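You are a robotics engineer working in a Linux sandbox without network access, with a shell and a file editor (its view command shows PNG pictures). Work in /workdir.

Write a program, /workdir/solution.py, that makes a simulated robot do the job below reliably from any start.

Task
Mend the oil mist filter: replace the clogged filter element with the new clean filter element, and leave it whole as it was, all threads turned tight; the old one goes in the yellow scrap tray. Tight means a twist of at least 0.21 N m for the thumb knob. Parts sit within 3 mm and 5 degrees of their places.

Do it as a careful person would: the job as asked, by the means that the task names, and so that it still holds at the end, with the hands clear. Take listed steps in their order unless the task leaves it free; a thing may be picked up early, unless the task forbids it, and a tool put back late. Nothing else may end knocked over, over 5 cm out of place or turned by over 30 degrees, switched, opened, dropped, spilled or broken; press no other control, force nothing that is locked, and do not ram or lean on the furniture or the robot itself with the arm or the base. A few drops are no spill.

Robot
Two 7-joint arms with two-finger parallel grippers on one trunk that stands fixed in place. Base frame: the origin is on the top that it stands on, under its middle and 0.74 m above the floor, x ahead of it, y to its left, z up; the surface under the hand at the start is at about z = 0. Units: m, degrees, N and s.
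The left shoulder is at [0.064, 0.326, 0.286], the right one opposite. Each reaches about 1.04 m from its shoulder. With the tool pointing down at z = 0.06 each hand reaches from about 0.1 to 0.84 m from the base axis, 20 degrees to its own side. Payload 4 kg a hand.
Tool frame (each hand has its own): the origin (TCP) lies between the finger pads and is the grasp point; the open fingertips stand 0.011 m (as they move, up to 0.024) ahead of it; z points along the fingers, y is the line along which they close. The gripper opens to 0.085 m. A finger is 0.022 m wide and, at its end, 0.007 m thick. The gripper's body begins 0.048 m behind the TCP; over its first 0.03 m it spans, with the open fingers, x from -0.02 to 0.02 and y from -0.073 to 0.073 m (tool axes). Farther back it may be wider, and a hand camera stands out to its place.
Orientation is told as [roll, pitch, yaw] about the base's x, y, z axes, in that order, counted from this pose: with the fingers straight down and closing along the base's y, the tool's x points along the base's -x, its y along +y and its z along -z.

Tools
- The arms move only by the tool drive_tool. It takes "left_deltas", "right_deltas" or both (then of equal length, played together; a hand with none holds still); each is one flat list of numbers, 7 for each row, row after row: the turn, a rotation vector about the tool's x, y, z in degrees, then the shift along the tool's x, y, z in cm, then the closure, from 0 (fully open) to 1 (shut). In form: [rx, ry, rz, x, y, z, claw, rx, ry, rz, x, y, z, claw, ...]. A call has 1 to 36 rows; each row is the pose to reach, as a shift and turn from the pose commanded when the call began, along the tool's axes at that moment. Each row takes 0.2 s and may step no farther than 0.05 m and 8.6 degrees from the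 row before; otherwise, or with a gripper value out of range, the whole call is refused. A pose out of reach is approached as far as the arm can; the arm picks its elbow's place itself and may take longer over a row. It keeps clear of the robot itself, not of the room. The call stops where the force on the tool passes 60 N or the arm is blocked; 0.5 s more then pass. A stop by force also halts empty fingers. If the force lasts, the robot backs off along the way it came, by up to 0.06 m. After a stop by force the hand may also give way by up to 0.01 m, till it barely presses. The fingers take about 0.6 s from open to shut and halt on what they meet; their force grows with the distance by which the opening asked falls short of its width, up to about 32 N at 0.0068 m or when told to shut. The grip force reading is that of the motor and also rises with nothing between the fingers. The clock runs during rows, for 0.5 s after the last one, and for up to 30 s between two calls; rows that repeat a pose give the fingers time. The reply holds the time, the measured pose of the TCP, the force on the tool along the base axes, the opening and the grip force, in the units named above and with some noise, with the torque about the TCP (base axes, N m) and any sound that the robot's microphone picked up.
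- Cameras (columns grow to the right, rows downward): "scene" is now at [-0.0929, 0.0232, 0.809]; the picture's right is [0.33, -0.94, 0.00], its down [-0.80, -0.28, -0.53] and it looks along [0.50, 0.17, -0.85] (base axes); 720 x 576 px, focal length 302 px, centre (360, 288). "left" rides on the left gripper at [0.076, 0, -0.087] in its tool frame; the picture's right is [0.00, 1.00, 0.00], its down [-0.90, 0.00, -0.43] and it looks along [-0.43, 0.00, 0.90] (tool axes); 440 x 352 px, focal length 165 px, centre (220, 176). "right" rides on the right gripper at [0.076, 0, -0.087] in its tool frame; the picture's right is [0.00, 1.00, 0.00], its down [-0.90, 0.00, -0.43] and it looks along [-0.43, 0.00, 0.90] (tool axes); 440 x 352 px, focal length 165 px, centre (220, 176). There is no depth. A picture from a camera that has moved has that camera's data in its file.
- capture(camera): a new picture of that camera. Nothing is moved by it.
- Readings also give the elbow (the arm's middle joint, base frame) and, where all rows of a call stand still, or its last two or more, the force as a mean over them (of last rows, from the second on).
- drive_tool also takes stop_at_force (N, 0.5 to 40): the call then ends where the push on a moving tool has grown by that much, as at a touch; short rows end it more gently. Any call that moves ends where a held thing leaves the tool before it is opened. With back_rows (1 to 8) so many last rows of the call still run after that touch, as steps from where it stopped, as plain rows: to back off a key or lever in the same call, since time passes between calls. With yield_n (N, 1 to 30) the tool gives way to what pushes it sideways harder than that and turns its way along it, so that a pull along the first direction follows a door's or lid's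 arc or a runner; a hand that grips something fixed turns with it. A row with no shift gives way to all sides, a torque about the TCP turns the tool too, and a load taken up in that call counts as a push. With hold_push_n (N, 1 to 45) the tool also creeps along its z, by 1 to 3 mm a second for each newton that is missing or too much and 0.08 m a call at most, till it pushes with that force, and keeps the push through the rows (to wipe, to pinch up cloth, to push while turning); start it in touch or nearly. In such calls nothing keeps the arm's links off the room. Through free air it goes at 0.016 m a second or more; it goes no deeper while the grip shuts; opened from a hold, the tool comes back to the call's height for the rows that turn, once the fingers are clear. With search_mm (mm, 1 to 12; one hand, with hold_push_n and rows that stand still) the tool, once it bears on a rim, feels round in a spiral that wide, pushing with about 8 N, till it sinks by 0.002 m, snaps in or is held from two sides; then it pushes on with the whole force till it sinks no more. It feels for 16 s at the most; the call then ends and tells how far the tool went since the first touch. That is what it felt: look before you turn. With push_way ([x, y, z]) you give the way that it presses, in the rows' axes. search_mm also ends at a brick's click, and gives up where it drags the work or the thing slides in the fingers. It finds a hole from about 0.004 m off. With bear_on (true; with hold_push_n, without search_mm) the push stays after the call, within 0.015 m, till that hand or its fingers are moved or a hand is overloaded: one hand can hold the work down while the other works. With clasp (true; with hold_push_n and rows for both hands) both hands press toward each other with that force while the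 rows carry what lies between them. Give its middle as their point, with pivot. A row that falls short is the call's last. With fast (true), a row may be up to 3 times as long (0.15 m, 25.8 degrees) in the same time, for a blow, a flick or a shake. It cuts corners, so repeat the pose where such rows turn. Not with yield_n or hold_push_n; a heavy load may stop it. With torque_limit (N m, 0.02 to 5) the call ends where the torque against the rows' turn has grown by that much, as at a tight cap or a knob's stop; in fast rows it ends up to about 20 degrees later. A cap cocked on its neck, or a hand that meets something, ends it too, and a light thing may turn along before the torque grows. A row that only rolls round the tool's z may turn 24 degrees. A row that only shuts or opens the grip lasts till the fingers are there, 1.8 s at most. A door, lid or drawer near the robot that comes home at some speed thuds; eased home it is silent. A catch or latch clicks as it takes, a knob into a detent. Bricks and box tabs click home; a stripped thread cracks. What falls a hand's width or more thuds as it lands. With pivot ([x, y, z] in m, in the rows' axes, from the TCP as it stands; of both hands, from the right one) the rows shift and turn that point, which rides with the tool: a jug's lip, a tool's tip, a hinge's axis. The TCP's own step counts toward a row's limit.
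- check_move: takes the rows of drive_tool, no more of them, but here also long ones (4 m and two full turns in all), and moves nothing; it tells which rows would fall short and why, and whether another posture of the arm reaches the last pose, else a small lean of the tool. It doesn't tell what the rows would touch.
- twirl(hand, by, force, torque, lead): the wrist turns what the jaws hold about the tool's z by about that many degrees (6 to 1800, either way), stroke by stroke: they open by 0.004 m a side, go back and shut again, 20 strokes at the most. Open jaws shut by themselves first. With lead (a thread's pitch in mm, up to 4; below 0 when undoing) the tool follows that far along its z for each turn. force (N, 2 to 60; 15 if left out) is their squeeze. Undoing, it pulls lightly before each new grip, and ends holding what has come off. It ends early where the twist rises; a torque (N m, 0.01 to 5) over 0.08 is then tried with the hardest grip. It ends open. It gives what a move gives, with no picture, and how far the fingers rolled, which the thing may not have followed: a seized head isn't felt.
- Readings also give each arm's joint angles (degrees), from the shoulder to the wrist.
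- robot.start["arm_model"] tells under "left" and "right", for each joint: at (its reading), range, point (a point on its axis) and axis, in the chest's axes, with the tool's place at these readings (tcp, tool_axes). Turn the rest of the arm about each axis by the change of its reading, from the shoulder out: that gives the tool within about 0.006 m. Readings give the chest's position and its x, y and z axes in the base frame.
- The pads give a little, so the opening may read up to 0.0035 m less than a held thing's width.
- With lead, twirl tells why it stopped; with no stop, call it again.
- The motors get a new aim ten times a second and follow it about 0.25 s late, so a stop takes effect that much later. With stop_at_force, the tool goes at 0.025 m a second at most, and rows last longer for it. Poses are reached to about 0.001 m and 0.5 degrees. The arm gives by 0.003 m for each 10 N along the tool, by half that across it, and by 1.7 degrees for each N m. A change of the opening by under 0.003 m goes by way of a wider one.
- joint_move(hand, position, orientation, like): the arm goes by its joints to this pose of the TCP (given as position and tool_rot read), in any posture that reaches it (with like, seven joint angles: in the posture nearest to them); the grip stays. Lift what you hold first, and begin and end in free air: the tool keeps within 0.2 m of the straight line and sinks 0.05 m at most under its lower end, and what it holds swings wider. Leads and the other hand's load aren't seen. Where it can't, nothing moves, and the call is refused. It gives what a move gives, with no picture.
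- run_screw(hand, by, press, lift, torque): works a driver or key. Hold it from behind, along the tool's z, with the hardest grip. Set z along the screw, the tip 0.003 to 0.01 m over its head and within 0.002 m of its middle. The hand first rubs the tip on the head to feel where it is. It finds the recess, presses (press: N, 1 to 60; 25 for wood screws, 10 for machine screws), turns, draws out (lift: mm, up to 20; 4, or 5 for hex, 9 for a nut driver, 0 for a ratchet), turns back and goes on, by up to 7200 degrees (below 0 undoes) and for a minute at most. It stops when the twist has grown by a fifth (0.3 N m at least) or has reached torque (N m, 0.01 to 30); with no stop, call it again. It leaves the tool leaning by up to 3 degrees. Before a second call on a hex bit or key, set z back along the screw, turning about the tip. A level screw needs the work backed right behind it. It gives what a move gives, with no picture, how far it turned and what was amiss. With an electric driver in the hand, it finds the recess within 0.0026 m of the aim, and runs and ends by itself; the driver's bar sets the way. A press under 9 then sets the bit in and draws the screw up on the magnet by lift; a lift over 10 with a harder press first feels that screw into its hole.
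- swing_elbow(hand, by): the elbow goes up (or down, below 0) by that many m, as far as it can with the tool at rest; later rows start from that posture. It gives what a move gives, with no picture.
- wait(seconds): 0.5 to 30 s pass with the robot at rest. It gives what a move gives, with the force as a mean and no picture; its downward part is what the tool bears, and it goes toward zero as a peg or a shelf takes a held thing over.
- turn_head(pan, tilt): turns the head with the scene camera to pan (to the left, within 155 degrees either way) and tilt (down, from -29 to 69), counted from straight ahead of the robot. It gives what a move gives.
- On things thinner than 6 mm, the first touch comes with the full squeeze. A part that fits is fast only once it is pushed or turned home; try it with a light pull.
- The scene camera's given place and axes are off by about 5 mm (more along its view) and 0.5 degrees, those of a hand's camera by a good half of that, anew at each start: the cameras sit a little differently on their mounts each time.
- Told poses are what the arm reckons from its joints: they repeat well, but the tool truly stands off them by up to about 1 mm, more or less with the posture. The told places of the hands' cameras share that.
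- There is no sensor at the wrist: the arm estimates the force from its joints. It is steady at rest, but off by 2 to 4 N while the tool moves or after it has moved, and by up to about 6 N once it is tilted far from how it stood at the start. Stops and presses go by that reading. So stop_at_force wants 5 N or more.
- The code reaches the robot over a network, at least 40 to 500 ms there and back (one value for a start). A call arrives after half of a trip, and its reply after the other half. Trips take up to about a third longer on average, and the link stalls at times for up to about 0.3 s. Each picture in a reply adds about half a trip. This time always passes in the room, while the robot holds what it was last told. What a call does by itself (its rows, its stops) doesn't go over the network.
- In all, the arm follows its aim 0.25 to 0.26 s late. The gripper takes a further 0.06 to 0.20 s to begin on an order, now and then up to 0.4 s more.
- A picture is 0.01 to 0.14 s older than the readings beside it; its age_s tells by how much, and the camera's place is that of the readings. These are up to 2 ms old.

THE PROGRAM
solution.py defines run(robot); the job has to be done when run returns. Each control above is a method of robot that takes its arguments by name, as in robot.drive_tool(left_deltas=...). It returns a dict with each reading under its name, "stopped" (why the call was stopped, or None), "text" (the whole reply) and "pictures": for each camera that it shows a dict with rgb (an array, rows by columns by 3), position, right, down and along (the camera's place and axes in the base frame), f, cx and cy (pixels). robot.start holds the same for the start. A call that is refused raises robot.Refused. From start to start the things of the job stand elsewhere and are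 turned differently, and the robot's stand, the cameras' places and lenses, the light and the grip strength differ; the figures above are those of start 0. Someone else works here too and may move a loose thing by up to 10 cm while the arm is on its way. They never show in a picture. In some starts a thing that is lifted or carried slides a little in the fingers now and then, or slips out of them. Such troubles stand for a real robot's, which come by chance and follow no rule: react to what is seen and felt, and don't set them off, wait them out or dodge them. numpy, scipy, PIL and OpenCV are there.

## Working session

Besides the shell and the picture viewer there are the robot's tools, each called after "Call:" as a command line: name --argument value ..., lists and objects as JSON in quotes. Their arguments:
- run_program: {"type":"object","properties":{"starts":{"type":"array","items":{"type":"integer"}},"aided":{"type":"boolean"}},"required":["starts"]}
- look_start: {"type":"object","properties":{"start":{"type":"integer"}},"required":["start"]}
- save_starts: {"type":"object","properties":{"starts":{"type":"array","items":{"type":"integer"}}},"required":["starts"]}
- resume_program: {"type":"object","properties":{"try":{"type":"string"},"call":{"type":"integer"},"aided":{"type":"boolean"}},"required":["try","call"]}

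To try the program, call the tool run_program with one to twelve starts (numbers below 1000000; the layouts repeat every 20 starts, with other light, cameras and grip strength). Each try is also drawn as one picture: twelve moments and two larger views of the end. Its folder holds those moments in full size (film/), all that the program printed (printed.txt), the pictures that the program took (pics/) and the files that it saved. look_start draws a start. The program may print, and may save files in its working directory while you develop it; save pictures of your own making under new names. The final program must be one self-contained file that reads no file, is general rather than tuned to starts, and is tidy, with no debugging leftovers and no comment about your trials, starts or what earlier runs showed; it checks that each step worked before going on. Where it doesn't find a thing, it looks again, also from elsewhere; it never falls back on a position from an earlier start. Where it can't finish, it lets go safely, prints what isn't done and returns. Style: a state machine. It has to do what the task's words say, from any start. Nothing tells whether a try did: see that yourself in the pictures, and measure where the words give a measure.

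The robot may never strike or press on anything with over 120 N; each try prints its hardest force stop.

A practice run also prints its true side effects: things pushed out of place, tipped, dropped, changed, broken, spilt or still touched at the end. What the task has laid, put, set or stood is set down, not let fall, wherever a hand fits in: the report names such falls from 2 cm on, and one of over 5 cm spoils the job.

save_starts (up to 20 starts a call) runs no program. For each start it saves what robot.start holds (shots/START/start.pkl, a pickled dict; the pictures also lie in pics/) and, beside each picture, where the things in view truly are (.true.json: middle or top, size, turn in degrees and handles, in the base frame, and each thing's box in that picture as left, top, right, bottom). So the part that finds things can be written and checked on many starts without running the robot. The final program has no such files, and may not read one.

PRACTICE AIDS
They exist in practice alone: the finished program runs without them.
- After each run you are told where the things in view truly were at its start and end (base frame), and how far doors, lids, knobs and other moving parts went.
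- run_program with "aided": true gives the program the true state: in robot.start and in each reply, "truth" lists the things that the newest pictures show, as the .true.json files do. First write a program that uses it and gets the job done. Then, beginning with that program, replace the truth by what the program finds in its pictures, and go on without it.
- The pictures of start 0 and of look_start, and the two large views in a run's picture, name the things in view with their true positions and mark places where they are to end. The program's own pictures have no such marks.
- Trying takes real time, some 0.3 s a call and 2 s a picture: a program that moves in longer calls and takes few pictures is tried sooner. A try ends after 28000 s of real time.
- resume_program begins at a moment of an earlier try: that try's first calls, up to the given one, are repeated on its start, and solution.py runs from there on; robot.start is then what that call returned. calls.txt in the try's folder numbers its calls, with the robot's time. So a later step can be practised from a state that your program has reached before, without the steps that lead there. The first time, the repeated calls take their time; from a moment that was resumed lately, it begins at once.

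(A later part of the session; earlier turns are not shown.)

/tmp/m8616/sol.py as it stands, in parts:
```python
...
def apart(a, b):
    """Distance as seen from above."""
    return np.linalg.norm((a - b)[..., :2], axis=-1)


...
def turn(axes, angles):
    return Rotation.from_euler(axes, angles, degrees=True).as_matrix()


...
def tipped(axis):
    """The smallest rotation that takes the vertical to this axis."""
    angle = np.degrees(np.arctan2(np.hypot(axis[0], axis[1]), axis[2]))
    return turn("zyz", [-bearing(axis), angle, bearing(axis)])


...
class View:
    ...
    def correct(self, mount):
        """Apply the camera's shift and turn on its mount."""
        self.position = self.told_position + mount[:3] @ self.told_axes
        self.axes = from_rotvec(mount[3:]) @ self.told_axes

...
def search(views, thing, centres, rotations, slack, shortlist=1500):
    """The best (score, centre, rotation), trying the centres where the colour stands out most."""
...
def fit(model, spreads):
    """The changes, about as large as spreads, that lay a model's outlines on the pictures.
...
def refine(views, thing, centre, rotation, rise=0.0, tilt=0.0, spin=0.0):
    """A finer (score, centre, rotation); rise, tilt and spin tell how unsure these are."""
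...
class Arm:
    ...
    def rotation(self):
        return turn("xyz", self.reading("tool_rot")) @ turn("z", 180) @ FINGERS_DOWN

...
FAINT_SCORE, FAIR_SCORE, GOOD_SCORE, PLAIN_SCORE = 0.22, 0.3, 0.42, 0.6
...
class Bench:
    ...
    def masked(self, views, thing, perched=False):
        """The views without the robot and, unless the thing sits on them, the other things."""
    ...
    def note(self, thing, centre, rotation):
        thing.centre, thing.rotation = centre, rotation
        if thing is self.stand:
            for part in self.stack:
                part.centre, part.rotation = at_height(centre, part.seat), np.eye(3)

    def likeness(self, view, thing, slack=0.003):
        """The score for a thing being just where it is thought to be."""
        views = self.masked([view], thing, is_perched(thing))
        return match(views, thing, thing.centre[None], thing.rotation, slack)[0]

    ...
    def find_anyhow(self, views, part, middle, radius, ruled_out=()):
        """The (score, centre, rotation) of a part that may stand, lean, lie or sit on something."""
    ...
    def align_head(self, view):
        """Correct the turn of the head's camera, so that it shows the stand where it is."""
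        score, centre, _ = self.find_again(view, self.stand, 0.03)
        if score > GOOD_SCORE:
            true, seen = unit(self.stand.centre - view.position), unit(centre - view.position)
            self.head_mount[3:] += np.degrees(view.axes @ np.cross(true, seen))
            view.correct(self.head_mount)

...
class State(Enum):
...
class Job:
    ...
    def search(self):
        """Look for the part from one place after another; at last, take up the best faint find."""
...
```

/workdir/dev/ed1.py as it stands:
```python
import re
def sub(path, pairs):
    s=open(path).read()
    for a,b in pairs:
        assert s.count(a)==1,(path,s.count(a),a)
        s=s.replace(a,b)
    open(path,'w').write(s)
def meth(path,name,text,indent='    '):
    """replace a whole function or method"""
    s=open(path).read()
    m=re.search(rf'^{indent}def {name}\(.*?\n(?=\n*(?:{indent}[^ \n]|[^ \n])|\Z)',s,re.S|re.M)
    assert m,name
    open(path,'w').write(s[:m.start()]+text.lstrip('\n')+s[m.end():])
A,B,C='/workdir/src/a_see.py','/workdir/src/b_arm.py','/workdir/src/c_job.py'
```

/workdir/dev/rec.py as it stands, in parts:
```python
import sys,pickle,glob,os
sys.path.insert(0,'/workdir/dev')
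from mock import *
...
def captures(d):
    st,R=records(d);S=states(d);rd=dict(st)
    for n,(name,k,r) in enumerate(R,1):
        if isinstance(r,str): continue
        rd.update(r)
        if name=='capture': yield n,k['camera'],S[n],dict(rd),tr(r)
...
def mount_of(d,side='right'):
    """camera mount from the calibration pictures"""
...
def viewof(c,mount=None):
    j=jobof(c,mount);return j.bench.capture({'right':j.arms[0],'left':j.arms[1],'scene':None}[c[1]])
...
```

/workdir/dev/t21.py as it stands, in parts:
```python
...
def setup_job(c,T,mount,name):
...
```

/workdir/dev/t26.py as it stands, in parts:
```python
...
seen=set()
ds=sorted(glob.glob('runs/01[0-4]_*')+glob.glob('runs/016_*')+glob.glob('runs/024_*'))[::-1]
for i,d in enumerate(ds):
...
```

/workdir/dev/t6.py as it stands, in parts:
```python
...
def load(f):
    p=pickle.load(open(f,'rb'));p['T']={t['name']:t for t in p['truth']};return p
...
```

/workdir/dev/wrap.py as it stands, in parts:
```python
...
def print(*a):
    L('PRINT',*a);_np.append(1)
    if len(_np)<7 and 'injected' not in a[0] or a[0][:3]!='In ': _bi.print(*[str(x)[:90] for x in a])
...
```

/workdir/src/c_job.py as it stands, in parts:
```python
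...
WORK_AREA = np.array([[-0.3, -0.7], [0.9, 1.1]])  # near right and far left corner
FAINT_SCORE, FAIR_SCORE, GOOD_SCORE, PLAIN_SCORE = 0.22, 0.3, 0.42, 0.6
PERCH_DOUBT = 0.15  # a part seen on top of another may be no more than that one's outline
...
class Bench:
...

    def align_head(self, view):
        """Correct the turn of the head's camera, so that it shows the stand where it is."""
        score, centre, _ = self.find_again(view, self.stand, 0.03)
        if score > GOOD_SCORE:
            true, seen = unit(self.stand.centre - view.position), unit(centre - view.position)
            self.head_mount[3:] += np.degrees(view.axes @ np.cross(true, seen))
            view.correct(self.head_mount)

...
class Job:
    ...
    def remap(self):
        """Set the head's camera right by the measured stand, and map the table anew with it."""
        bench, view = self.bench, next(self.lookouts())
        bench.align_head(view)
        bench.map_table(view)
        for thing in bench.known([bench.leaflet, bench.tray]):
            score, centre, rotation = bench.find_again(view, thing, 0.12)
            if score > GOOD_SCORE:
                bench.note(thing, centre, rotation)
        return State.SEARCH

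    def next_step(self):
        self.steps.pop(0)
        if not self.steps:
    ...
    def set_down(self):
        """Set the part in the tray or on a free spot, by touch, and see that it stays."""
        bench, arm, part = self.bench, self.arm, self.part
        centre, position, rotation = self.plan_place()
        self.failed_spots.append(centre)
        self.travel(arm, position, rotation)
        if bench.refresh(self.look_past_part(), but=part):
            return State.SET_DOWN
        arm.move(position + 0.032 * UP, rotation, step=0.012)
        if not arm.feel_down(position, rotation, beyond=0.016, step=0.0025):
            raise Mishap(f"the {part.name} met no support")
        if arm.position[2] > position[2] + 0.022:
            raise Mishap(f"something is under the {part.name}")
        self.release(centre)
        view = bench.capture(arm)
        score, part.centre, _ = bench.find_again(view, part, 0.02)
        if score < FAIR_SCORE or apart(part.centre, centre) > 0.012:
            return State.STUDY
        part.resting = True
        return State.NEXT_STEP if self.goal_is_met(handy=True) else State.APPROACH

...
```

View /workdir/v/a.png

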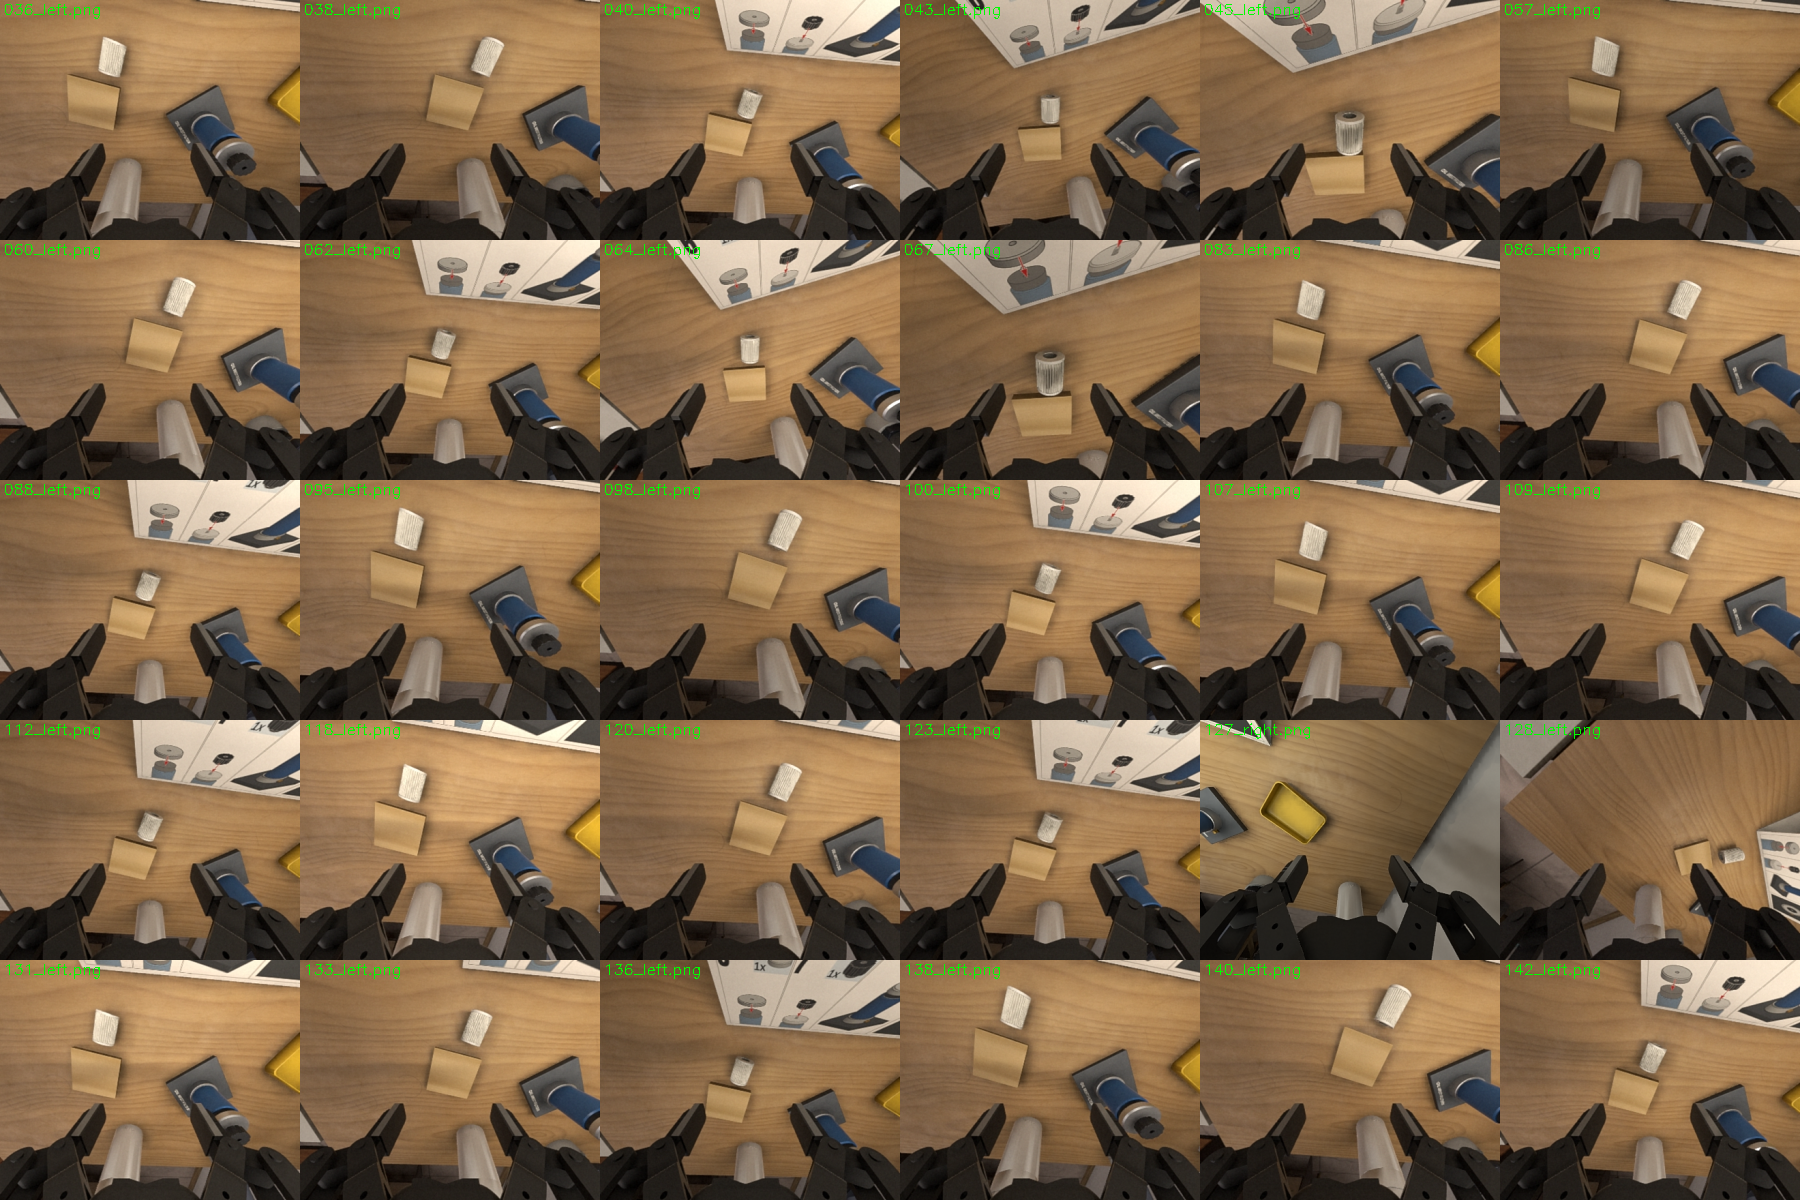

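```bash
cd /workdir; cat > dev/t30.py <<'E'
import glob,re,numpy as np,collections
out=collections.defaultdict(list)
for d in sorted(glob.glob('runs/0*')):
    try: L=open(d+'/log.txt').read().split('\n')
    except: continue
    if int(d[5:8])<10 or 17<=int(d[5:8])<=23: continue
    st=None;w=None
    for l in L:
        if l.startswith('=='):
            if st in('GRASP','LIFT') and w is not None and w>.005:
                ax=line.split('[')[2].split(']')[0].split()
                out[' '.join(line.split()[2:4]),abs(float(ax[2]))>.7].append((round(w*1000,1),d[14:],l.split()[1][0]))
            st=l.split()[1];line=l;w=None;continue
        m=re.search(r' w ([\d.]+)',l)
        if m and re.search(r', 1.0\], ?\d+\)',l): w=float(m.group(1))
for k,v in sorted(out.items()):
    v.sort();print(k,len(v),np.median([x[0] for x in v]),' '.join(f'{a}/{b}{c}' for a,b,c in (v if len(v)<45 and 'c' in k[0][0] else v[:5]+v[-4:])))
E
python dev/t30.py
```

```text
('charcoal disc', False) 2 49.7 49.7/58L 49.7/58T
('charcoal disc', True) 363 49.5 5.6/3R 5.6/3R 5.6/3R 5.6/3R 5.6/3R 50.2/95L 50.2/95L 50.2/95M 50.2/95S
('clean filter', False) 20 40.7 40.3/1L 40.3/1T 40.3/81L 40.3/81T 40.4/58L 40.4/58L 40.4/58T 40.4/58T 40.7/1L 40.7/1L 40.7/1L 40.7/1T 40.7/1T 40.7/1T 40.8/21L 40.8/21T 40.9/121L 40.9/121T 42.0/58L 42.0/58T
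('clean filter', True) 310 41.6 40.3/1L 40.3/1M 40.3/112L 40.3/112S 40.3/12L 42.2/13L 42.2/13M 42.2/95L 42.2/95M
('clogged filter', False) 2 56.4 56.4/65L 56.4/65S
('clogged filter', True) 182 41.6 40.3/0S 40.3/11L 40.3/11S 40.3/22L 40.3/22S 42.2/81S 42.2/95L 42.2/95S 42.4/15L
('filter housing', False) 25 57.5 56.8/12L 56.8/12T 56.8/20L 56.8/20T 56.8/65L 58.0/112L 58.0/112T 58.0/40L 58.0/40T
('filter housing', True) 444 57.7 5.2/40R 5.6/1R 5.6/52R 56.7/17L 56.7/17L 58.1/94M 58.1/94M 58.1/94S 58.1/94S
('seal disc', False) 2 40.3 40.3/72L 40.3/72T 40.3/72L 40.3/72T
('seal disc', True) 386 42.8 40.3/1L 40.3/1M 40.3/126L 40.3/126M 40.4/58L 44.2/14L 44.2/14L 44.2/14M 44.2/14S
('thumb knob', False) 8 29.6 19.1/49L 19.1/49S 29.6/3L 29.6/3T 29.6/49L 29.6/49L 29.6/49T 32.4/58L 32.4/58T
('thumb knob', True) 269 30.5 29.4/6L 29.4/6M 29.4/6S 29.4/6T 29.4/72L 32.0/94M 32.0/94M 32.1/96L 32.1/96M
('vent hood', True) 409 58.0 28.8/3R 48.4/3R 48.4/3R 48.8/3R 49.2/3R 58.1/95L 58.1/95L 58.1/95M 58.1/95S
```

Call:
run_program --starts '[141,134,161,181,201]' --aided true

```text
start 141: the program ran to its end; ended at 927 s after 463 calls; force stops 0; side effects: none; picture: runs/028_start141/film.png
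truly, at the start (base frame, m): filter stand middle [0.246, 0.137, 0.073], turned -144.0 degrees; clean filter element middle [0.376, 0.346, 0.02], turned -107.0 degrees; filter housing middle [0.246, 0.137, 0.078], turned -144.0 degrees; vent hood middle [0.246, 0.137, 0.131], turned -144.0 degrees; thumb knob middle [0.246, 0.137, 0.146], turned -144.0 degrees; scrap tray top [0.322, -0.096, 0.004], turned -117.0 degrees; yellow scrap tray middle [0.322, -0.096, 0.015], turned -117.0 degrees; filter leaflet middle [0.569, 0.182, 0.133], turned -92.0 degrees; spares board middle [0.277, 0.402, 0.008], turned -102.0 degrees
truly, at the end (base frame, m): filter stand middle [0.246, 0.137, 0.073], turned -144.0 degrees; clean filter element middle [0.247, 0.137, 0.074], turned 11.0 degrees; filter housing middle [0.246, 0.138, 0.078], turned -144.0 degrees; vent hood middle [0.247, 0.137, 0.131], turned -145.0 degrees; thumb knob middle [0.246, 0.137, 0.146], turned 115.0 degrees; clogged filter element middle [0.324, -0.099, 0.032], turned -171.0 degrees; scrap tray top [0.322, -0.096, 0.004], turned -117.0 degrees; yellow scrap tray middle [0.322, -0.096, 0.015], turned -117.0 degrees; spares board middle [0.277, 0.402, 0.008], turned -102.0 degrees
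In grasp: the clean filter element is not in the fingers
In grasp: the clean filter element is not in the fingers
The filter is whole and tight, with the clean element; the old one is in the tray.
463 calls 1335 s: survey calibrate remap search study approach grasp recover study approach grasp recover study search study search study search study search study search study agl turn_up set_down | approach unscrew lift set_down | S S S S S M M M M M agl mount tighten check_seat | approach | finish

start 134: the program ran to its end; ended at 903 s after 409 calls; force stops 0; side effects: none; picture: runs/028_start134/film.png
truly, at the start (base frame, m): filter stand middle [0.221, 0.312, 0.073], turned -153.0 degrees; clean filter element middle [0.243, 0.559, 0.043], turned 55.0 degrees; filter housing middle [0.221, 0.312, 0.078], turned -153.0 degrees; charcoal disc middle [0.221, 0.312, 0.124], turned -153.0 degrees; vent hood middle [0.221, 0.312, 0.131], turned -153.0 degrees; thumb knob middle [0.221, 0.312, 0.146], turned -153.0 degrees; scrap tray top [0.272, -0.025, 0.004], turned -80.0 degrees; filter leaflet middle [0.499, 0.257, 0.133], turned -81.0 degrees; spares board middle [0.275, 0.535, 0.008], turned -85.0 degrees; yellow scrap tray middle [0.272, -0.025, 0.015], turned -80.0 degrees
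truly, at the end (base frame, m): filter stand middle [0.221, 0.312, 0.073], turned -153.0 degrees; clean filter element middle [0.222, 0.313, 0.074], turned -24.0 degrees; filter housing middle [0.222, 0.313, 0.078], turned -153.0 degrees; vent hood middle [0.222, 0.312, 0.131], turned -153.0 degrees; thumb knob middle [0.221, 0.312, 0.146], turned 170.0 degrees; clogged filter element middle [0.268, -0.026, 0.032], turned -172.0 degrees; scrap tray top [0.272, -0.025, 0.004], turned -80.0 degrees; spares board middle [0.275, 0.535, 0.008], turned -85.0 degrees; yellow scrap tray middle [0.272, -0.025, 0.015], turned -80.0 degrees
probe [(1.1, 0.59, 1), (2.0, 0.71, 3), (2.1, 0.56, 5)] 34.0
The filter is whole and tight, with the clean element; the old one is in the tray.
409 calls 1361 s: survey calibrate remap search study S approach unscrew lift set_down | S S S S S M M M M M agl mount tighten check_seat | approach | finish

start 161: the program ran to its end; ended at 902 s after 377 calls; force stops 0; side effects: none; picture: runs/028_start161/film.png
truly, at the start (base frame, m): filter stand middle [0.246, 0.137, 0.073], turned -144.0 degrees; clean filter element middle [0.376, 0.346, 0.02], turned -107.0 degrees; filter housing middle [0.246, 0.137, 0.078], turned -144.0 degrees; vent hood middle [0.246, 0.137, 0.131], turned -144.0 degrees; thumb knob middle [0.246, 0.137, 0.146], turned -144.0 degrees; scrap tray top [0.322, -0.096, 0.004], turned -117.0 degrees; yellow scrap tray middle [0.322, -0.096, 0.015], turned -117.0 degrees; spares board middle [0.277, 0.402, 0.008], turned -102.0 degrees; filter leaflet middle [0.569, 0.182, 0.133], turned -92.0 degrees
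truly, at the end (base frame, m): filter stand middle [0.246, 0.137, 0.073], turned -144.0 degrees; clean filter element middle [0.246, 0.138, 0.074], turned -7.0 degrees; filter housing middle [0.246, 0.137, 0.078], turned -144.0 degrees; vent hood middle [0.247, 0.138, 0.131], turned -145.0 degrees; thumb knob middle [0.246, 0.137, 0.146], turned 142.0 degrees; clogged filter element middle [0.324, -0.099, 0.032], turned -171.0 degrees; scrap tray top [0.322, -0.096, 0.004], turned -117.0 degrees; yellow scrap tray middle [0.322, -0.096, 0.015], turned -117.0 degrees; spares board middle [0.277, 0.402, 0.008], turned -102.0 degrees
In lift: a part left the fingers
The filter is whole and tight, with the clean element; the old one is in the tray.
377 calls 1339 s: survey calibrate remap search study agl turn_up set_down | approach unscrew lift set_down | S S S S S M M M agl recover study M M agl mount tighten check_seat | approach | finish

start 181: the program ran to its end; ended at 756 s after 373 calls; force stops 0; side effects: none; picture: runs/028_start181/film.png
truly, at the start (base frame, m): filter stand middle [0.246, 0.137, 0.073], turned -144.0 degrees; clean filter element middle [0.376, 0.346, 0.02], turned -107.0 degrees; filter housing middle [0.246, 0.137, 0.078], turned -144.0 degrees; charcoal disc middle [0.246, 0.137, 0.124], turned -144.0 degrees; vent hood middle [0.246, 0.137, 0.131], turned -144.0 degrees; thumb knob middle [0.246, 0.137, 0.146], turned -144.0 degrees; scrap tray top [0.322, -0.096, 0.004], turned -117.0 degrees; yellow scrap tray middle [0.322, -0.096, 0.015], turned -117.0 degrees; filter leaflet middle [0.569, 0.182, 0.133], turned -92.0 degrees; spares board middle [0.277, 0.402, 0.008], turned -102.0 degrees
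truly, at the end (base frame, m): filter stand middle [0.246, 0.137, 0.073], turned -144.0 degrees; clean filter element middle [0.246, 0.138, 0.074], turned -5.0 degrees; filter housing middle [0.246, 0.138, 0.078], turned -144.0 degrees; vent hood middle [0.246, 0.138, 0.131], turned -145.0 degrees; thumb knob middle [0.246, 0.137, 0.146], turned 142.0 degrees; clogged filter element middle [0.322, -0.097, 0.032], turned -171.0 degrees; scrap tray top [0.322, -0.096, 0.004], turned -117.0 degrees; yellow scrap tray middle [0.322, -0.096, 0.015], turned -117.0 degrees; spares board middle [0.277, 0.402, 0.008], turned -102.0 degrees
The filter is whole and tight, with the clean element; the old one is in the tray.
373 calls 1201 s: survey calibrate remap search study agl turn_up set_down | approach unscrew lift set_down | S S S S S M M M M M agl mount tighten check_seat | approach | finish

start 201: the program ran to its end; ended at 844 s after 385 calls; force stops 0; side effects: none; picture: runs/028_start201/film.png
truly, at the start (base frame, m): filter stand middle [0.246, 0.137, 0.073], turned -144.0 degrees; clean filter element middle [0.376, 0.346, 0.02], turned -107.0 degrees; filter housing middle [0.246, 0.137, 0.078], turned -144.0 degrees; vent hood middle [0.246, 0.137, 0.131], turned -144.0 degrees; thumb knob middle [0.246, 0.137, 0.146], turned -144.0 degrees; scrap tray top [0.322, -0.096, 0.004], turned -117.0 degrees; spares board middle [0.277, 0.402, 0.008], turned -102.0 degrees; yellow scrap tray middle [0.322, -0.096, 0.015], turned -117.0 degrees; filter leaflet middle [0.569, 0.182, 0.133], turned -92.0 degrees
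truly, at the end (base frame, m): filter stand middle [0.246, 0.137, 0.073], turned -144.0 degrees; clean filter element middle [0.247, 0.137, 0.074], turned -7.0 degrees; filter housing middle [0.247, 0.137, 0.078], turned -148.0 degrees; vent hood middle [0.247, 0.137, 0.131], turned -145.0 degrees; thumb knob middle [0.246, 0.137, 0.146], turned 140.0 degrees; clogged filter element middle [0.323, -0.098, 0.032], turned -178.0 degrees; scrap tray top [0.322, -0.096, 0.004], turned -117.0 degrees; yellow scrap tray middle [0.322, -0.096, 0.015], turned -117.0 degrees; spares board middle [0.277, 0.402, 0.008], turned -102.0 degrees
The filter is whole and tight, with the clean element; the old one is in the tray.
385 calls 1315 s: survey calibrate remap search study agl turn_up set_down | approach unscrew lift set_down | S S S S S M M approach study M M M agl mount tighten check_seat | approach | finish
```

```bash
cd /workdir; grep -A3 -E "^== GRASP clean filter element TABLE" runs/028_start141/log.txt | sed -E 's/; the commanded pose.*//; s/-?0\.0, /0, /g; s/  +/ /g; s/, /,/g' | cut -c1-200; grep -B1 -E "^== GRASP clean filter element TABLE" runs/028_start141/log.txt | grep capture | cut -c1-100; python dev/t30.py | grep "clean filter', False"; for r in 161 181 201; do grep -A3 -E "^== GRASP clean filter element TABLE" runs/028_start$r/log.txt | tail -1 | cut -c1-200; done
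```

```text
== GRASP clean filter element TABLE [0.3838 0.3449 0.037 ] [ 0.9589 -0.2836 0. ] stand [0.2459 0.1366 0. ] hold None rt 74
37 L drive ([0.1,0,-0.13,0.32,-0.09,0.28,0.29],1) -> t 73 [0.396,0.3418,0.0898] [0.2,0,163.4] F [-0.5,0.5,-0.2] Tz 0.12 w 0.0605 j3 -15 ["left joints allow a turn about the tool's z of: [230,-260.0]"]
38 L drive ([0.2,0,-0.13,0.04,0.03,4.18,0.29],11) stop_at_force=8 -> t 76 [0.3965,0.3413,0.048] [-0.1,-0.1,163.8] F [-0.7,1.8,1.1] Tz 0.05 w 0.0605 j3 -11 ["left joints allow a turn about the tool's z
39 L drive ([0,0,0,0,0,0,1.0],1) -> t 78 [0.3973,0.3412,0.0559] [-0.6,0.3,164.0] F [-1.6,1.7,16.8] Tz -0.11 w 0.0308 j3 -11 ["left joints allow a turn about the tool's z of: [230,-260.0]"]
--
== GRASP clean filter element TABLE [0.3831 0.339 0.037 ] [-0.9621 0.2727 0. ] stand [0.2459 0.1366 0. ] hold None rt 108
54 L drive ([-0.1,0.1,0.03,0.35,-0.07,0.33,0.29],1) -> t 106 [0.3958,0.3355,0.0896] [-0.1,-0.1,164.2] F [-1.2,0.9,0.7] Tz -0.03 w 0.0601 j3 -12 ["left joints allow a turn about the tool's z of: [230,-
55 L drive ([-0.1,0.1,0.03,-0.01,0.02,4.16,0.29],11) stop_at_force=8 -> t 109 [0.3957,0.336,0.0485] [0.1,0.3,164.1] F [0,1.2,0.5] Tz 0.04 w 0.0601 j3 -10 ["left joints allow a turn about the tool's z 
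56 L drive ([0,0,0,0,0,0,1.0],1) -> t 111 [0.3966,0.3359,0.0558] [-0.1,0.2,164.2] F [-2.5,1.9,17.2] Tz -0.06 w 0.0308 j3 -10 ["left joints allow a turn about the tool's z of: [230,-260.0]"]
--
== GRASP clean filter element TABLE [0.3832 0.3371 0.037 ] [ 0.9639 -0.2662 0. ] stand [0.2459 0.1366 0. ] hold None rt 271
125 L drive ([0.3,0,0.04,0.35,0.05,0.35,0.29],1) -> t 227 [0.3964,0.3328,0.0896] [-0.2,-0.2,164.6] F [-0.3,0.5,0.2] Tz 0.19 w 0.0605 j3 -6 ["left joints allow a turn about the tool's z of: [230,-260.0
126 L drive ([-0.2,0.2,0.04,-0.07,-0.05,4.16,0.29],11) stop_at_force=8 -> t 230 [0.3955,0.3335,0.0481] [-0.4,0.2,164.6] F [0.5,1.1,0.2] Tz 0.17 w 0.0605 j3 -4 ["left joints allow a turn about the tool
127 L drive ([0,0,0,0,0,0,1.0],1) -> t 232 [0.3956,0.3343,0.049] [0,0.4,164.7] F [-0.6,1.4,2.9] Tz 0.0 w 0.0381 j3 -5 ["left joints allow a turn about the tool's z of: [230,-260.0]"]
36   capture left true [0.376, 0.346, 0.02] [-0.005, 0.046] tilt 90 yaw -107.0 stand [0.246, 0.137] 
53   capture left true [0.375, 0.339, 0.02] [-0.005, 0.046] tilt 90 yaw -106.0 stand [0.246, 0.137] 
124   capture left true [0.376, 0.338, 0.021] [-0.007, 0.049] tilt 90 yaw -105.0 stand [0.246, 0.137
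('clean filter', False) 30 40.7 30.8/141R 30.8/141R 37.6/141T 38.1/141L 40.3/1L 40.3/1T 40.3/81L 40.3/81T 40.4/58L 40.4/58L 40.4/58T 40.4/58T 40.7/1L 40.7/1L 40.7/1L 40.7/1T 40.7/1T 40.7/1T 40.8/181L 40.8/181T 40.8/201L 40.8/201T 40.8/21L 40.8/21T 40.9/121L 40.9/121T 40.9/161L 40.9/161T 42.0/58L 42.0/58T
39    L drive ([0.0, 0.0, 0.0, 0.0, 0.0, 0.0, 1.0], 1) -> t 90 [0.3899, 0.3474, 0.0323] [0.0, 0.2, 163.4] F [1.0, -0.7, 2.0] Tz 0.11 w 0.0409 j3 -10  ["left joints allow a turn about the tool's z of: 
39    L drive ([0.0, 0.0, 0.0, 0.0, 0.0, 0.0, 1.0], 1) -> t 78 [0.3858, 0.342, 0.0323] [0.1, -0.2, 163.9] F [-0.7, -2.0, 0.7] Tz -0.14 w 0.0408 j3 -14  ["left joints allow a turn about the tool's z of
39    L drive ([0.0, 0.0, 0.0, 0.0, 0.0, 0.0, 1.0], 1) -> t 83 [0.3873, 0.3384, 0.0319] [0.0, 0.2, 162.9] F [1.0, 0.1, 1.5] Tz 0.0 w 0.0408 j3 -14  ["left joints allow a turn about the tool's z of: [2
```

```bash
cd /workdir; cat dev/t21.py | head -30; cat > dev/t31.py <<'E'
from t21 import *
seen=set()
ds=sorted(glob.glob('runs/01[0-4]_*')+glob.glob('runs/016_*')+glob.glob('runs/02[4568]_*'))[::-1]
D=[]
for d in ds:
    n=d.split('start')[1]
    if n in seen or not os.path.exists(d+'/rec.pkl'): continue
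    seen.add(n)
    cs=list(captures(d))[:24]
    k=next((i for i,c in enumerate(cs) if c[2].startswith('== STUDY clean')),None)
    if k is None: continue
    g=[c for c in cs[k:k+3] if c[2]==cs[k][2]];ap=[c for c in cs[k+len(g):k+len(g)+2] if c[2].startswith('== APPROACH clean')]
    T={}
    for x in cs[:k+3]: T.update(x[4])
    slim=lambda c:(c[0],c[1],c[2],{a:b for a,b in c[3].items() if a not in('truth','text')},{**T,**c[4]})
    D.append((n,mount_of(d),[slim(c) for c in g],[slim(c) for c in ap]))
pickle.dump(D,open('/tmp/first.pkl','wb'));print(len(D))
E
export OMP_NUM_THREADS=1; time timeout 550 python -W ignore dev/t31.py
```

```text
from rec import *
import itertools
def axis_of(t):
    return t
def groups(d):
    T={};out=[]
    for key,g in itertools.groupby(captures(d),key=lambda c:c[2]):
        g=list(g)
        for c in g: T.update(c[4])
        if 'STUDY' in key: yield key,g,dict(T)
def setup_job(c,T,mount,name):
    c=(*c[:4],T);j=jobof(c,mount);b=j.bench
    for p in b.parts:
        t=T.get(p.name)
        if t:
            ce=np.array(t['centre'])
            if p in b.stack and apart(ce,b.stand.centre)>.005: b.stack.remove(p)
            p.centre=ce;p.handled=p.name!='clean filter element' or c[0]>60
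    return j,next(p for p in b.parts if p.name==name)
if __name__=='__main__':
  for d in sorted(glob.glob('runs/01[01234]_*'))[int(sys.argv[1])::2]:
    m=None;last=None
    for key,g,T in groups(d):
        name=partof(key)
        if name not in T: continue
        tc=np.array(T[name]['centre']);at=np.array(key.split('[')[1].split(']')[0].split(),float)
        if last is not None and np.allclose(last,tc,atol=.002): continue
        if name.startswith('clean') and g[0][0]<40 and not d.endswith(('t1','t14','t2')): continue
        last=tc
        if m is None: m=mount_of(d)
87
real	0m30.059s
user	0m25.104s
sys	0m4.396s
```

```bash
cd /workdir; cat > dev/t32.py <<'E'
from t21 import *
D=pickle.load(open('/tmp/first.pkl','rb'));N='clean filter element'
rows=[]
for n,m,g,ap in D:
    T=g[-1][4];t=T[N];tc=np.array(t['centre'])
    if any(np.abs(np.subtract(c[4][N]['centre'],tc)).max()>.002 for c in g+ap): continue
    j,p=setup_job(g[0],T,m,N);b=j.bench;V=[viewof(c,m) for c in g];A=[viewof(c,m) for c in ap]
    R=np.eye(3) if t['tilt']<45 else tipped(turn('z',t['yaw']+90)[:,0])
    res=[]
    for views in (V,V+A,A if len(A)==2 else None):
        if views is None: res+=[np.nan]*2;continue
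        b.masked(views,p);s,c,_=refine(views,p,tc,R,rise=.005,spin=12);s,c,_=refine(views,p,c,R,rise=.005,spin=12);res+=[1000*(c[2]-tc[2]),1000*apart(c,tc)]
    rows.append((g[0][1],t['tilt'],round(tc[2],2),n,np.array(res)))
for k,G in itertools.groupby(sorted(rows,key=lambda r:r[:3]),key=lambda r:r[:3]):
    G=list(G);X=np.array([r[4] for r in G]);print(k,len(G),'mean',np.nanmean(X,0),'sd',np.nanstd(X,0),'max',np.nanmax(abs(X),0))
    if k[1]>45:
        for r in G: print('   ',r[3],r[4])
E
export OMP_NUM_THREADS=1; time timeout 550 python -W ignore dev/t32.py
```

```text
('left', 0, np.float64(0.03)) 28 mean [-0.1  2.5  0.2  2.4 -0.   2.5] sd [3.8 1.1 3.7 1.1 3.7 1. ] max [7.8 5.6 8.2 5.5 8.2 5.2]
('left', 0, np.float64(0.04)) 22 mean [0.5 2.8 0.5 2.6 0.2 2.3] sd [3.  1.5 2.8 1.6 2.5 1.5] max [7.3 6.6 7.2 6.6 6.9 5.3]
('left', 90, np.float64(0.02)) 8 mean [2.7 3.  2.5 2.9 1.  2.9] sd [3.4 1.5 3.4 1.4 3.5 1.6] max [11.1  5.5 10.7  5.4  9.7  5.2]
    201 [2.2 4.3 2.6 4.3 0.3 4. ]
    181 [2.2 2.3 2.  2.4 0.4 3.4]
    161 [1.7 5.5 1.  5.4 0.4 5.2]
    141 [11.1  1.8 10.7  1.7  9.7  1.1]
    121 [2.9 1.6 2.5 1.5 0.9 1.3]
    81 [2.2 4.6 3.  4.1 0.9 4.8]
    21 [-1.3  1.6 -1.7  1.6 -2.9  2.1]
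    1 [ 0.5  2.3  0.3  2.  -1.7  1.2]
('right', 0, np.float64(0.03)) 23 mean [-0.1  0.9 -0.1  0.9  nan  nan] sd [0.6 0.4 0.6 0.4 nan nan] max [1.3 1.6 1.1 1.6 nan nan]
real	0m31.852s
user	0m31.361s
sys	0m0.253s
```

```bash
cd /workdir; cat > dev/t33.py <<'E'
from t21 import *
D=pickle.load(open('/tmp/first.pkl','rb'));N='clean filter element'
def align(b,views,things,spreads,per):
    def model(mount):
        for v in views: v.correct(mount)
        return [(v,t.colour,t.corners@t.rotation.T+t.centre) for v in views for t in things]
    b.masked(views,b.stand,per);m=fit(model,spreads);model(m);return m
rows=[]
for n,m,g,ap in D:
    T=g[-1][4];t=T[N];tc=np.array(t['centre'])
    if g[0][1]!='left' or any(np.abs(np.subtract(c[4][N]['centre'],tc)).max()>.002 for c in g): continue
    j,p=setup_job(g[0],T,m,N);b=j.bench;V=[viewof(c,m) for c in g]
    st=np.array(g[0][2].split('stand [')[1].split(']')[0].split(),float);b.note(b.stand,st,b.stand.rotation)
    R=np.eye(3) if t['tilt']<45 else tipped(turn('z',t['yaw']+90)[:,0])
    res=[];lk=[]
    for things,sp,per in (([b.stand],[.003]*3+[.3]*3,False),([b.stand],[.002,.002,.004]+[.2]*3,False),([b.stand,j.knob],[.002,.002,.004]+[.2]*3,True)):
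        mm=align(b,V,things,sp,per);lk=[b.likeness(v,b.stand) for v in V]
        b.masked(V,p);s,c,_=refine(V,p,tc,R,rise=.005,spin=12);s,c,_=refine(V,p,c,R,rise=.005,spin=12);res+=[1000*(c[2]-tc[2]),1000*apart(c,tc)]
    rows.append((g[0][1],t['tilt'],round(tc[2],2),n,np.array(res),np.array(lk),mm*[1000,1000,1000,1,1,1]))
for k,G in itertools.groupby(sorted(rows,key=lambda r:r[:3]),key=lambda r:r[:3]):
    G=list(G);X=np.array([r[4] for r in G]);print(k,len(G),'mean',np.nanmean(X,0),'sd',np.nanstd(X,0),'max',np.nanmax(abs(X),0))
    for r in G:
        if r[5].min()<.6 or abs(r[4]).max()>4: print('   ',r[3],r[4],r[5]*10,r[6])
print(np.std([r[6] for r in rows],0)*10, np.std([d[1] for d in D],0)*[1e4,1e4,1e4,10,10,10])
E
export OMP_NUM_THREADS=1; time timeout 550 python -W ignore dev/t33.py
```

```text
('left', 0, np.float64(0.03)) 33 mean [-0.5  2.6 -0.2  2.6  0.3  2.7] sd [1.5 1.  1.4 1.  1.5 1. ] max [5.4 5.7 3.7 5.5 3.7 5.5]
    132 [-5.4  1.8 -3.7  1.3 -3.7  1.3] [3.3 3.7 0. ] [ 0.2 -0.9 -3.8 -0.  -0.1 -0.2]
    131 [-1.4  1.2 -1.9  1.1 -2.   1.1] [7.1 6.  1.8] [1.3 0.4 1.7 0.  0.1 0.1]
    128 [1.2 2.7 1.1 2.7 1.2 2.7] [8.3 3.9 1.2] [ 1.1 -0.8  2.2 -0.  -0.1  0.1]
    126 [-1.4  2.2 -1.2  2.1  1.4  2.2] [8.9 6.3 4.9] [ 0.5  1.5 -1.6  0.1  0.4  0.1]
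    124 [0.8 3.4 0.4 3.5 0.6 3.5] [7.5 2.5 6.2] [-1.3 -4.8  0.3 -0.2  0.1  0.3]
    120 [3.  3.8 1.2 2.7 1.2 2.8] [6.4 4.5 2.9] [-1.8 -0.1  7.3  0.   0.1  0.1]
    117 [0.9 1.6 1.4 1.6 1.9 1.7] [7.7 5.3 4. ] [-0.3 -3.6 -2.  -0.2 -0.  -0. ]
    116 [-1.7  3.  -2.   2.9 -2.   2.9] [8.1 5.2 2.9] [-0.5 -1.1  0.9 -0.1  0.   0.2]
    112 [0.9 5.7 0.7 5.2 0.7 5.2] [4.6 3.7 0. ] [-0.3 -3.7  0.8 -0.2  0.   0.1]
    97 [0.3 3.6 0.3 3.5 0.6 3.6] [8.3 7.  4.6] [-0.2  1.7  2.4  0.1  0.  -0.1]
    96 [-0.6  1.2 -1.   1.2 -1.   1.2] [7.9 5.2 2.4] [ 0.4 -3.1  4.3 -0.2 -0.1  0.1]
    92 [-2.8  1.5 -1.4  1.3 -1.4  1.4] [2.7 3.8 0. ] [ 0.9 -2.6 -2.6 -0.1 -0.1 -0.1]
    72 [0.8 1.9 1.8 2.2 2.  2.3] [0.6 4.1 0. ] [ 0.2  0.6 -1.7  0.1 -0.1 -0.2]
    106 [-0.4  3.   0.2  2.9  1.5  3. ] [8.4 6.1 4.6] [-3.9  1.9 -3.   0.   0.1  0.1]
    57 [-0.8  0.9 -0.5  1.  -0.5  1. ] [7.8 5.5 3.3] [-1.8 -0.9 -3.6 -0.1  0.1 -0.1]
    56 [-1.8  2.6 -1.1  3.  -1.   3. ] [7.2 4.5 1.3] [ 0.8  0.2 -3.6  0.  -0.2  0.1]
    52 [-0.7  3.6  2.5  5.5  2.6  5.5] [3.5 4.  0. ] [ 0.3 -2.8 -8.5 -0.1 -0.3  0.1]
    51 [-0.2  1.7 -0.1  1.6 -0.1  1.6] [6.6 5.4 2.2] [-2.7 -2.6  0.4 -0.1  0.   0.1]
    48 [0.5 2.8 0.1 2.7 0.2 2.8] [6.9 3.7 2.2] [-1.9 -4.3  4.3 -0.2  0.2  0. ]
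    40 [-0.5  2.8 -1.1  2.5 -1.   2.7] [5.1 2.8 2.2] [-1.6  0.7  1.1  0.   0.   0.1]
    26 [-1.6  2.4 -1.4  2.4  1.6  2.5] [8.2 5.4 4.4] [ 0.1  0.5 -2.7 -0.1  0.5  0.2]
    24 [-0.7  3.6  0.3  3.8  0.7  3.9] [7.4 3.6 4.6] [-0.5 -1.  -5.4 -0.  -0.1 -0.2]
    23 [-1.   3.6 -0.3  3.6  0.8  3.8] [7.2 3.5 6.5] [-3.3 -1.1 -5.7 -0.   0.3 -0.2]
    20 [-1.4  2.9 -0.6  3.1 -0.7  3. ] [4.9 4.6 2.3] [-3.6  0.4 -4.7  0.  -0.   0. ]
    12 [-2.3  2.5 -1.9  2.9 -1.8  2.9] [2.6 4.3 0. ] [ 0.2 -2.3 -1.1 -0.1 -0.1 -0.1]
    0 [-0.1  2.2  0.3  2.2  0.3  2.2] [3.8 3.5 1.4] [-2.7 -0.7 -2.1 -0.1  0.  -0.2]
    8 [1.  2.3 1.4 2.4 1.4 2.4] [8.  3.2 1.1] [-0.8 -0.6 -0.6 -0.  -0.1  0.2]
    6 [0.2 2.4 0.  2.4 2.3 2.1] [8.4 6.5 5.5] [ 2.8 -0.8  5.7 -0.   0.2  0.1]
    4 [ 0.   3.3 -0.8  2.9 -0.8  2.9] [7.3 2.7 4.8] [-3.4 -0.8  4.4  0.   0.1  0.2]
    17 [0.5 3.5 1.  3.6 1.4 3.7] [8.1 6.5 4.6] [-1.3 -2.4 -1.8 -0.1 -0.1  0. ]
    16 [-0.8  3.1 -1.1  3.  -1.   3. ] [8.2 4.9 1.8] [ 0.  -3.5  0.1 -0.2  0.1  0.1]
    11 [1.7 1.7 2.1 2.  2.1 2. ] [7.3 5.8 2.6] [-1.  -1.7 -2.5 -0.1 -0.1  0.2]
('left', 0, np.float64(0.04)) 23 mean [-0.4  2.1 -0.4  2.1  0.4  2.1] sd [1.3 0.9 1.3 1.  1.2 0.9] max [4.1 4.1 4.5 4.5 4.2 4.3]
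    134 [-1.6  3.  -1.4  2.9 -1.4  2.9] [7.3 5.1 2.6] [ 0.8  0.4 -0.7  0.1 -0.  -0.1]
    130 [1.4 2.6 0.8 2.4 0.9 2.4] [6.1 3.8 2.2] [-2.2 -0.3  7.1  0.   0.2 -0.1]
    127 [-1.3  1.2 -1.1  1.3  1.7  1.7] [7.9 5.4 3.4] [-1.5  0.2 -3.6 -0.2  0.3  0.3]
    94 [-0.5  2.6 -0.8  2.3 -0.5  2.4] [7.8 5.  4. ] [-2.9 -2.2  0.8 -0.2  0.2 -0.1]
    122 [4.1 4.1 4.5 4.5 4.2 4.3] [4.6 4.1 0. ] [ 1.2  0.2  0.8  0.  -0.   0.1]
    119 [-0.4  3.2 -0.1  3.1  0.4  3.1] [6.3 2.7 3.9] [-2.4 -1.   1.   0.   0.  -0.1]
    118 [-0.4  0.7 -0.1  0.8  1.   0.9] [8.9 4.9 4.6] [-0.1 -1.1 -1.  -0.4  0.1  0.2]
    114 [-0.7  2.4 -1.   2.4 -1.   2.4] [7.4 5.2 3.6] [ 0.4 -0.6  3.  -0.   0.  -0.2]
    99 [-1.4  2.4 -0.8  2.3  0.5  2.7] [7.2 3.7 4.8] [-1.  -0.1 -5.2  0.1 -0.   0.1]
    98 [-1.9  2.  -1.6  2.  -0.   1.7] [9.4 5.4 4.1] [ 2.3 -0.2 -0.2 -0.2  0.1  0.2]
    82 [1.3 1.6 1.3 1.6 1.3 1.6] [4.5 3.5 0. ] [-0.6 -1.6 -1.8 -0.1  0.1  0.1]
    58 [-1.2  1.6 -1.2  1.6  0.5  1.5] [9.1 5.4 4.3] [-0.2  2.8 -3.3  0.1  0.4  0.1]
    50 [-0.2  3.4 -0.3  3.3 -0.4  3.3] [4.9 2.6 1. ] [-0.9 -1.7 -0.2 -0.1  0.1  0.1]
    38 [-0.8  1.7 -0.4  1.7  0.5  1.4] [9.3 4.4 4.5] [-0.2  1.1 -1.  -0.4  0.1 -0.2]
    34 [0.7 2.  0.7 1.7 0.7 1.7] [7.4 4.6 2.6] [-0.5 -0.5 -0.3 -0.   0.1 -0.3]
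    27 [-0.3  1.8 -0.9  1.6  1.2  2. ] [8.3 6.2 3.7] [-1.8  2.6  6.7  0.1  0.3  0. ]
    22 [-0.   2.9  0.   2.9  0.   2.9] [5.1 3.8 0. ] [-2.3  0.4 -1.5  0.1  0.1  0. ]
    18 [-1.3  0.7 -1.1  0.5  0.5  0.2] [9.2 5.6 4. ] [ 2.6 -0.4  1.2 -0.3  0.3 -0.1]
    14 [-0.9  1.6 -0.6  1.5 -0.5  1.5] [8.2 7.5 4.6] [-0.  -1.6 -1.   0.   0.   0. ]
    7 [-1.6  1.1 -1.8  1.   1.4  1.5] [8.2 6.9 4.2] [-1.1  1.6  2.7 -0.2  0.4  0.1]
    10 [-0.2  3.1 -0.4  2.9 -0.3  2.9] [4.2 2.8 1.9] [-2.6 -5.5 -0.5 -0.3  0.2  0.2]
    2 [-1.2  0.4 -1.5  0.4 -1.5  0.4] [3.6 3.7 0. ] [-0.  -2.4 -1.2 -0.1 -0.   0. ]
    19 [-1.6  2.8 -1.1  2.6  0.   3. ] [6.9 3.3 4.9] [-3.1  1.3 -4.7  0.2  0.   0.2]
('left', 90, np.float64(0.02)) 8 mean [ 0.1  1.3 -0.   1.3  0.1  1.3] sd [1.  0.8 0.7 0.8 0.8 0.8] max [2.2 2.3 1.1 2.4 1.4 2.5]
    201 [-0.1  1.3 -0.6  1.4 -0.4  1.4] [7.8 4.2 2.8] [-2.8 -1.8  2.  -0.   0.1  0.3]
    181 [0.4 0.7 0.2 0.7 0.4 0.8] [7.9 5.  3.4] [-1.3 -2.1  1.  -0.1  0.1  0. ]
    161 [-0.2  2.3  0.1  2.4  0.3  2.5] [8.  6.  3.5] [ 2.4 -0.3  1.4 -0.  -0.2  0.1]
    141 [2.2 2.1 1.1 1.5 1.4 1.7] [7.1 4.4 3.3] [-0.3 -3.   9.4 -0.1  0.   0.1]
    121 [0.9 0.1 0.8 0.2 1.  0.1] [7.9 4.9 3.3] [ 1.3 -0.4  2.1  0.  -0.1  0.2]
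    81 [-0.8  0.6 -1.1  0.4 -1.1  0.5] [7.4 5.  3.2] [-3.  -3.8  1.7 -0.1  0.1  0.1]
    21 [-0.9  1.1 -0.8  1.3 -0.7  1.3] [8.2 5.3 2.6] [ 1.1 -1.2 -1.2 -0.  -0.1  0.1]
    1 [-0.2  2.2  0.2  2.3  0.2  2.4] [7.5 4.8 2.9] [-1.2 -0.1  0.3  0.1 -0.1  0.1]
[15.8 17.5 34.1  1.2  1.5  1.4] [15.  17.7 33.6  1.6  1.7  1. ]
real	0m35.151s
user	0m34.786s
sys	0m0.198s
```

```bash
cd /workdir; mkdir -p old/src027; cp src/*.py old/src027/; cat > /tmp/e.py <<'E'
import sys;sys.path.insert(0,'/workdir/dev')
from ed1 import *
meth(C,'align_head','''
    def align(self, views, doubt):
        """Correct one camera's views to show the measured stand where it is; gives its mount."""
        stand = self.stand
        corners = stand.corners @ stand.rotation.T + stand.centre

        def model(mount):
            for view in views:
                view.correct(mount)
            return [(view, stand.colour, corners) for view in views]

        self.masked(views, stand)
        mount = fit(model, doubt)
        model(mount)
        in_view = max(self.likeness(view, stand) for view in views) > FAIR_SCORE
        if not in_view or np.any(abs(mount) > 4 * doubt):
            mount = np.zeros(6)
            model(mount)
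        return mount
''')
sub(C,[
("""FAINT_SCORE, FAIR""","""MOUNT_DOUBT = np.array([0.002, 0.002, 0.004, 0.2, 0.2, 0.2])  # a hand camera's shift and turn
FAINT_SCORE, FAIR"""),
("        bench.align_head(view)\n","        bench.head_mount = bench.align([view], 2.5 * MOUNT_DOUBT)\n"),
("""            return State.SEARCH
        score, centre, rotation = bench.find_anyhow(views""","""            return State.SEARCH
        if not arm.mount.any():
            arm.mount = bench.align(views, MOUNT_DOUBT)
        score, centre, rotation = bench.find_anyhow(views"""),
("beyond=0.016","beyond=0.022"),
])
E
python /tmp/e.py; sed -i "s/glob.glob('runs\/024_\*')/glob.glob('runs\/02[4568]_*')/" dev/t26.py
export OMP_NUM_THREADS=1; (timeout 570 python -W ignore dev/t26.py 0 > /tmp/a0 2>&1 &  timeout 570 python -W ignore dev/t26.py 1 > /tmp/a1 2>&1; wait); cat /tmp/a0 /tmp/a1 | python -c "
import sys,re,numpy as np
X=[]
for l in sys.stdin:
    a=l.split('->')[1];e=[float(x) for x in re.findall(r'-?[\d.]+',a.split('false')[0])];f=float(a.split('false')[1].split()[0])
    if len(e)<6: print(l,end='');continue
    X.append(e[:4])
    if max(map(abs,e[:2]))>8 or max(map(abs,e[2:4]))>10 or e[5]>20 or f>.41 or '[0. 0. 0.]' in l or l.startswith('95'): print(l,end='')
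print(len(X),np.mean(X,0),np.std(X,0))"
```

```text
95 [0.6 0.1 0.4] [24 -4] [17  1] [13 -4] -> [3 0] [-2  0] | 0.50 4 false 0.25 [720. 760.  38.] 6.9
97 [ 0.1  0.1 -0.3] [5 0] [ 2 -3] [ 8 -4] -> [3 1] [ 4 -1] | 0.70 1 false 0.42 [242. 421.  19.] 6.4
34 [0.1 0.  0.1] [ 4 -1] [3 0] [-5 -1] -> [ 1 -1] [-7 -2] | 0.18 892 false 0.18 [ 622. -248.   39.] 6.3
2 [0.4 0.1 0.1] [ 9 -4] [9 1] [ 0 -4] -> [-5 -2] [-11  -1] | 0.83 11 false 0.27 [326. 490.  19.] 6.7
134 [-0.1 -0.1 -0.2] [-1  3] [-2  1] [-6  1] -> [1 1] [-5 -2] | 0.32 477 false 0.32 [632. 834.  40.] 6.2
94 [-0.   0.1 -0. ] [ 2 -2] [ 1 -3] [-6 -4] -> [1 1] [-7 -2] | 0.31 475 false 0.31 [633. 830.  41.] 6.5
114 [ 0.4 -0.1 -0. ] [5 3] [10  5] [7 2] -> [-6 -3] [-4 -3] | 0.23 500 false 0.23 [621. 886.  38.] 6.3
58 [ 0.4 -0.5 -0.1] [ 6 10] [ 9 15] [-1  7] -> [-5 -5] [-13  -3] | 0.76 2 false 0.29 [  23. -327.   21.] 6.4
14 [0.5 0.5 0. ] [  8 -16] [ 15 -10] [10 -8] -> [-6 -5] [-4 -1] | 0.31 382 false 0.31 [622. 609.  41.] 6.4
87 [ 1.55172414 -0.11494253 -1.28735632 -0.73563218] [2.07756832 1.75790685 4.10188643 1.36001834]
```

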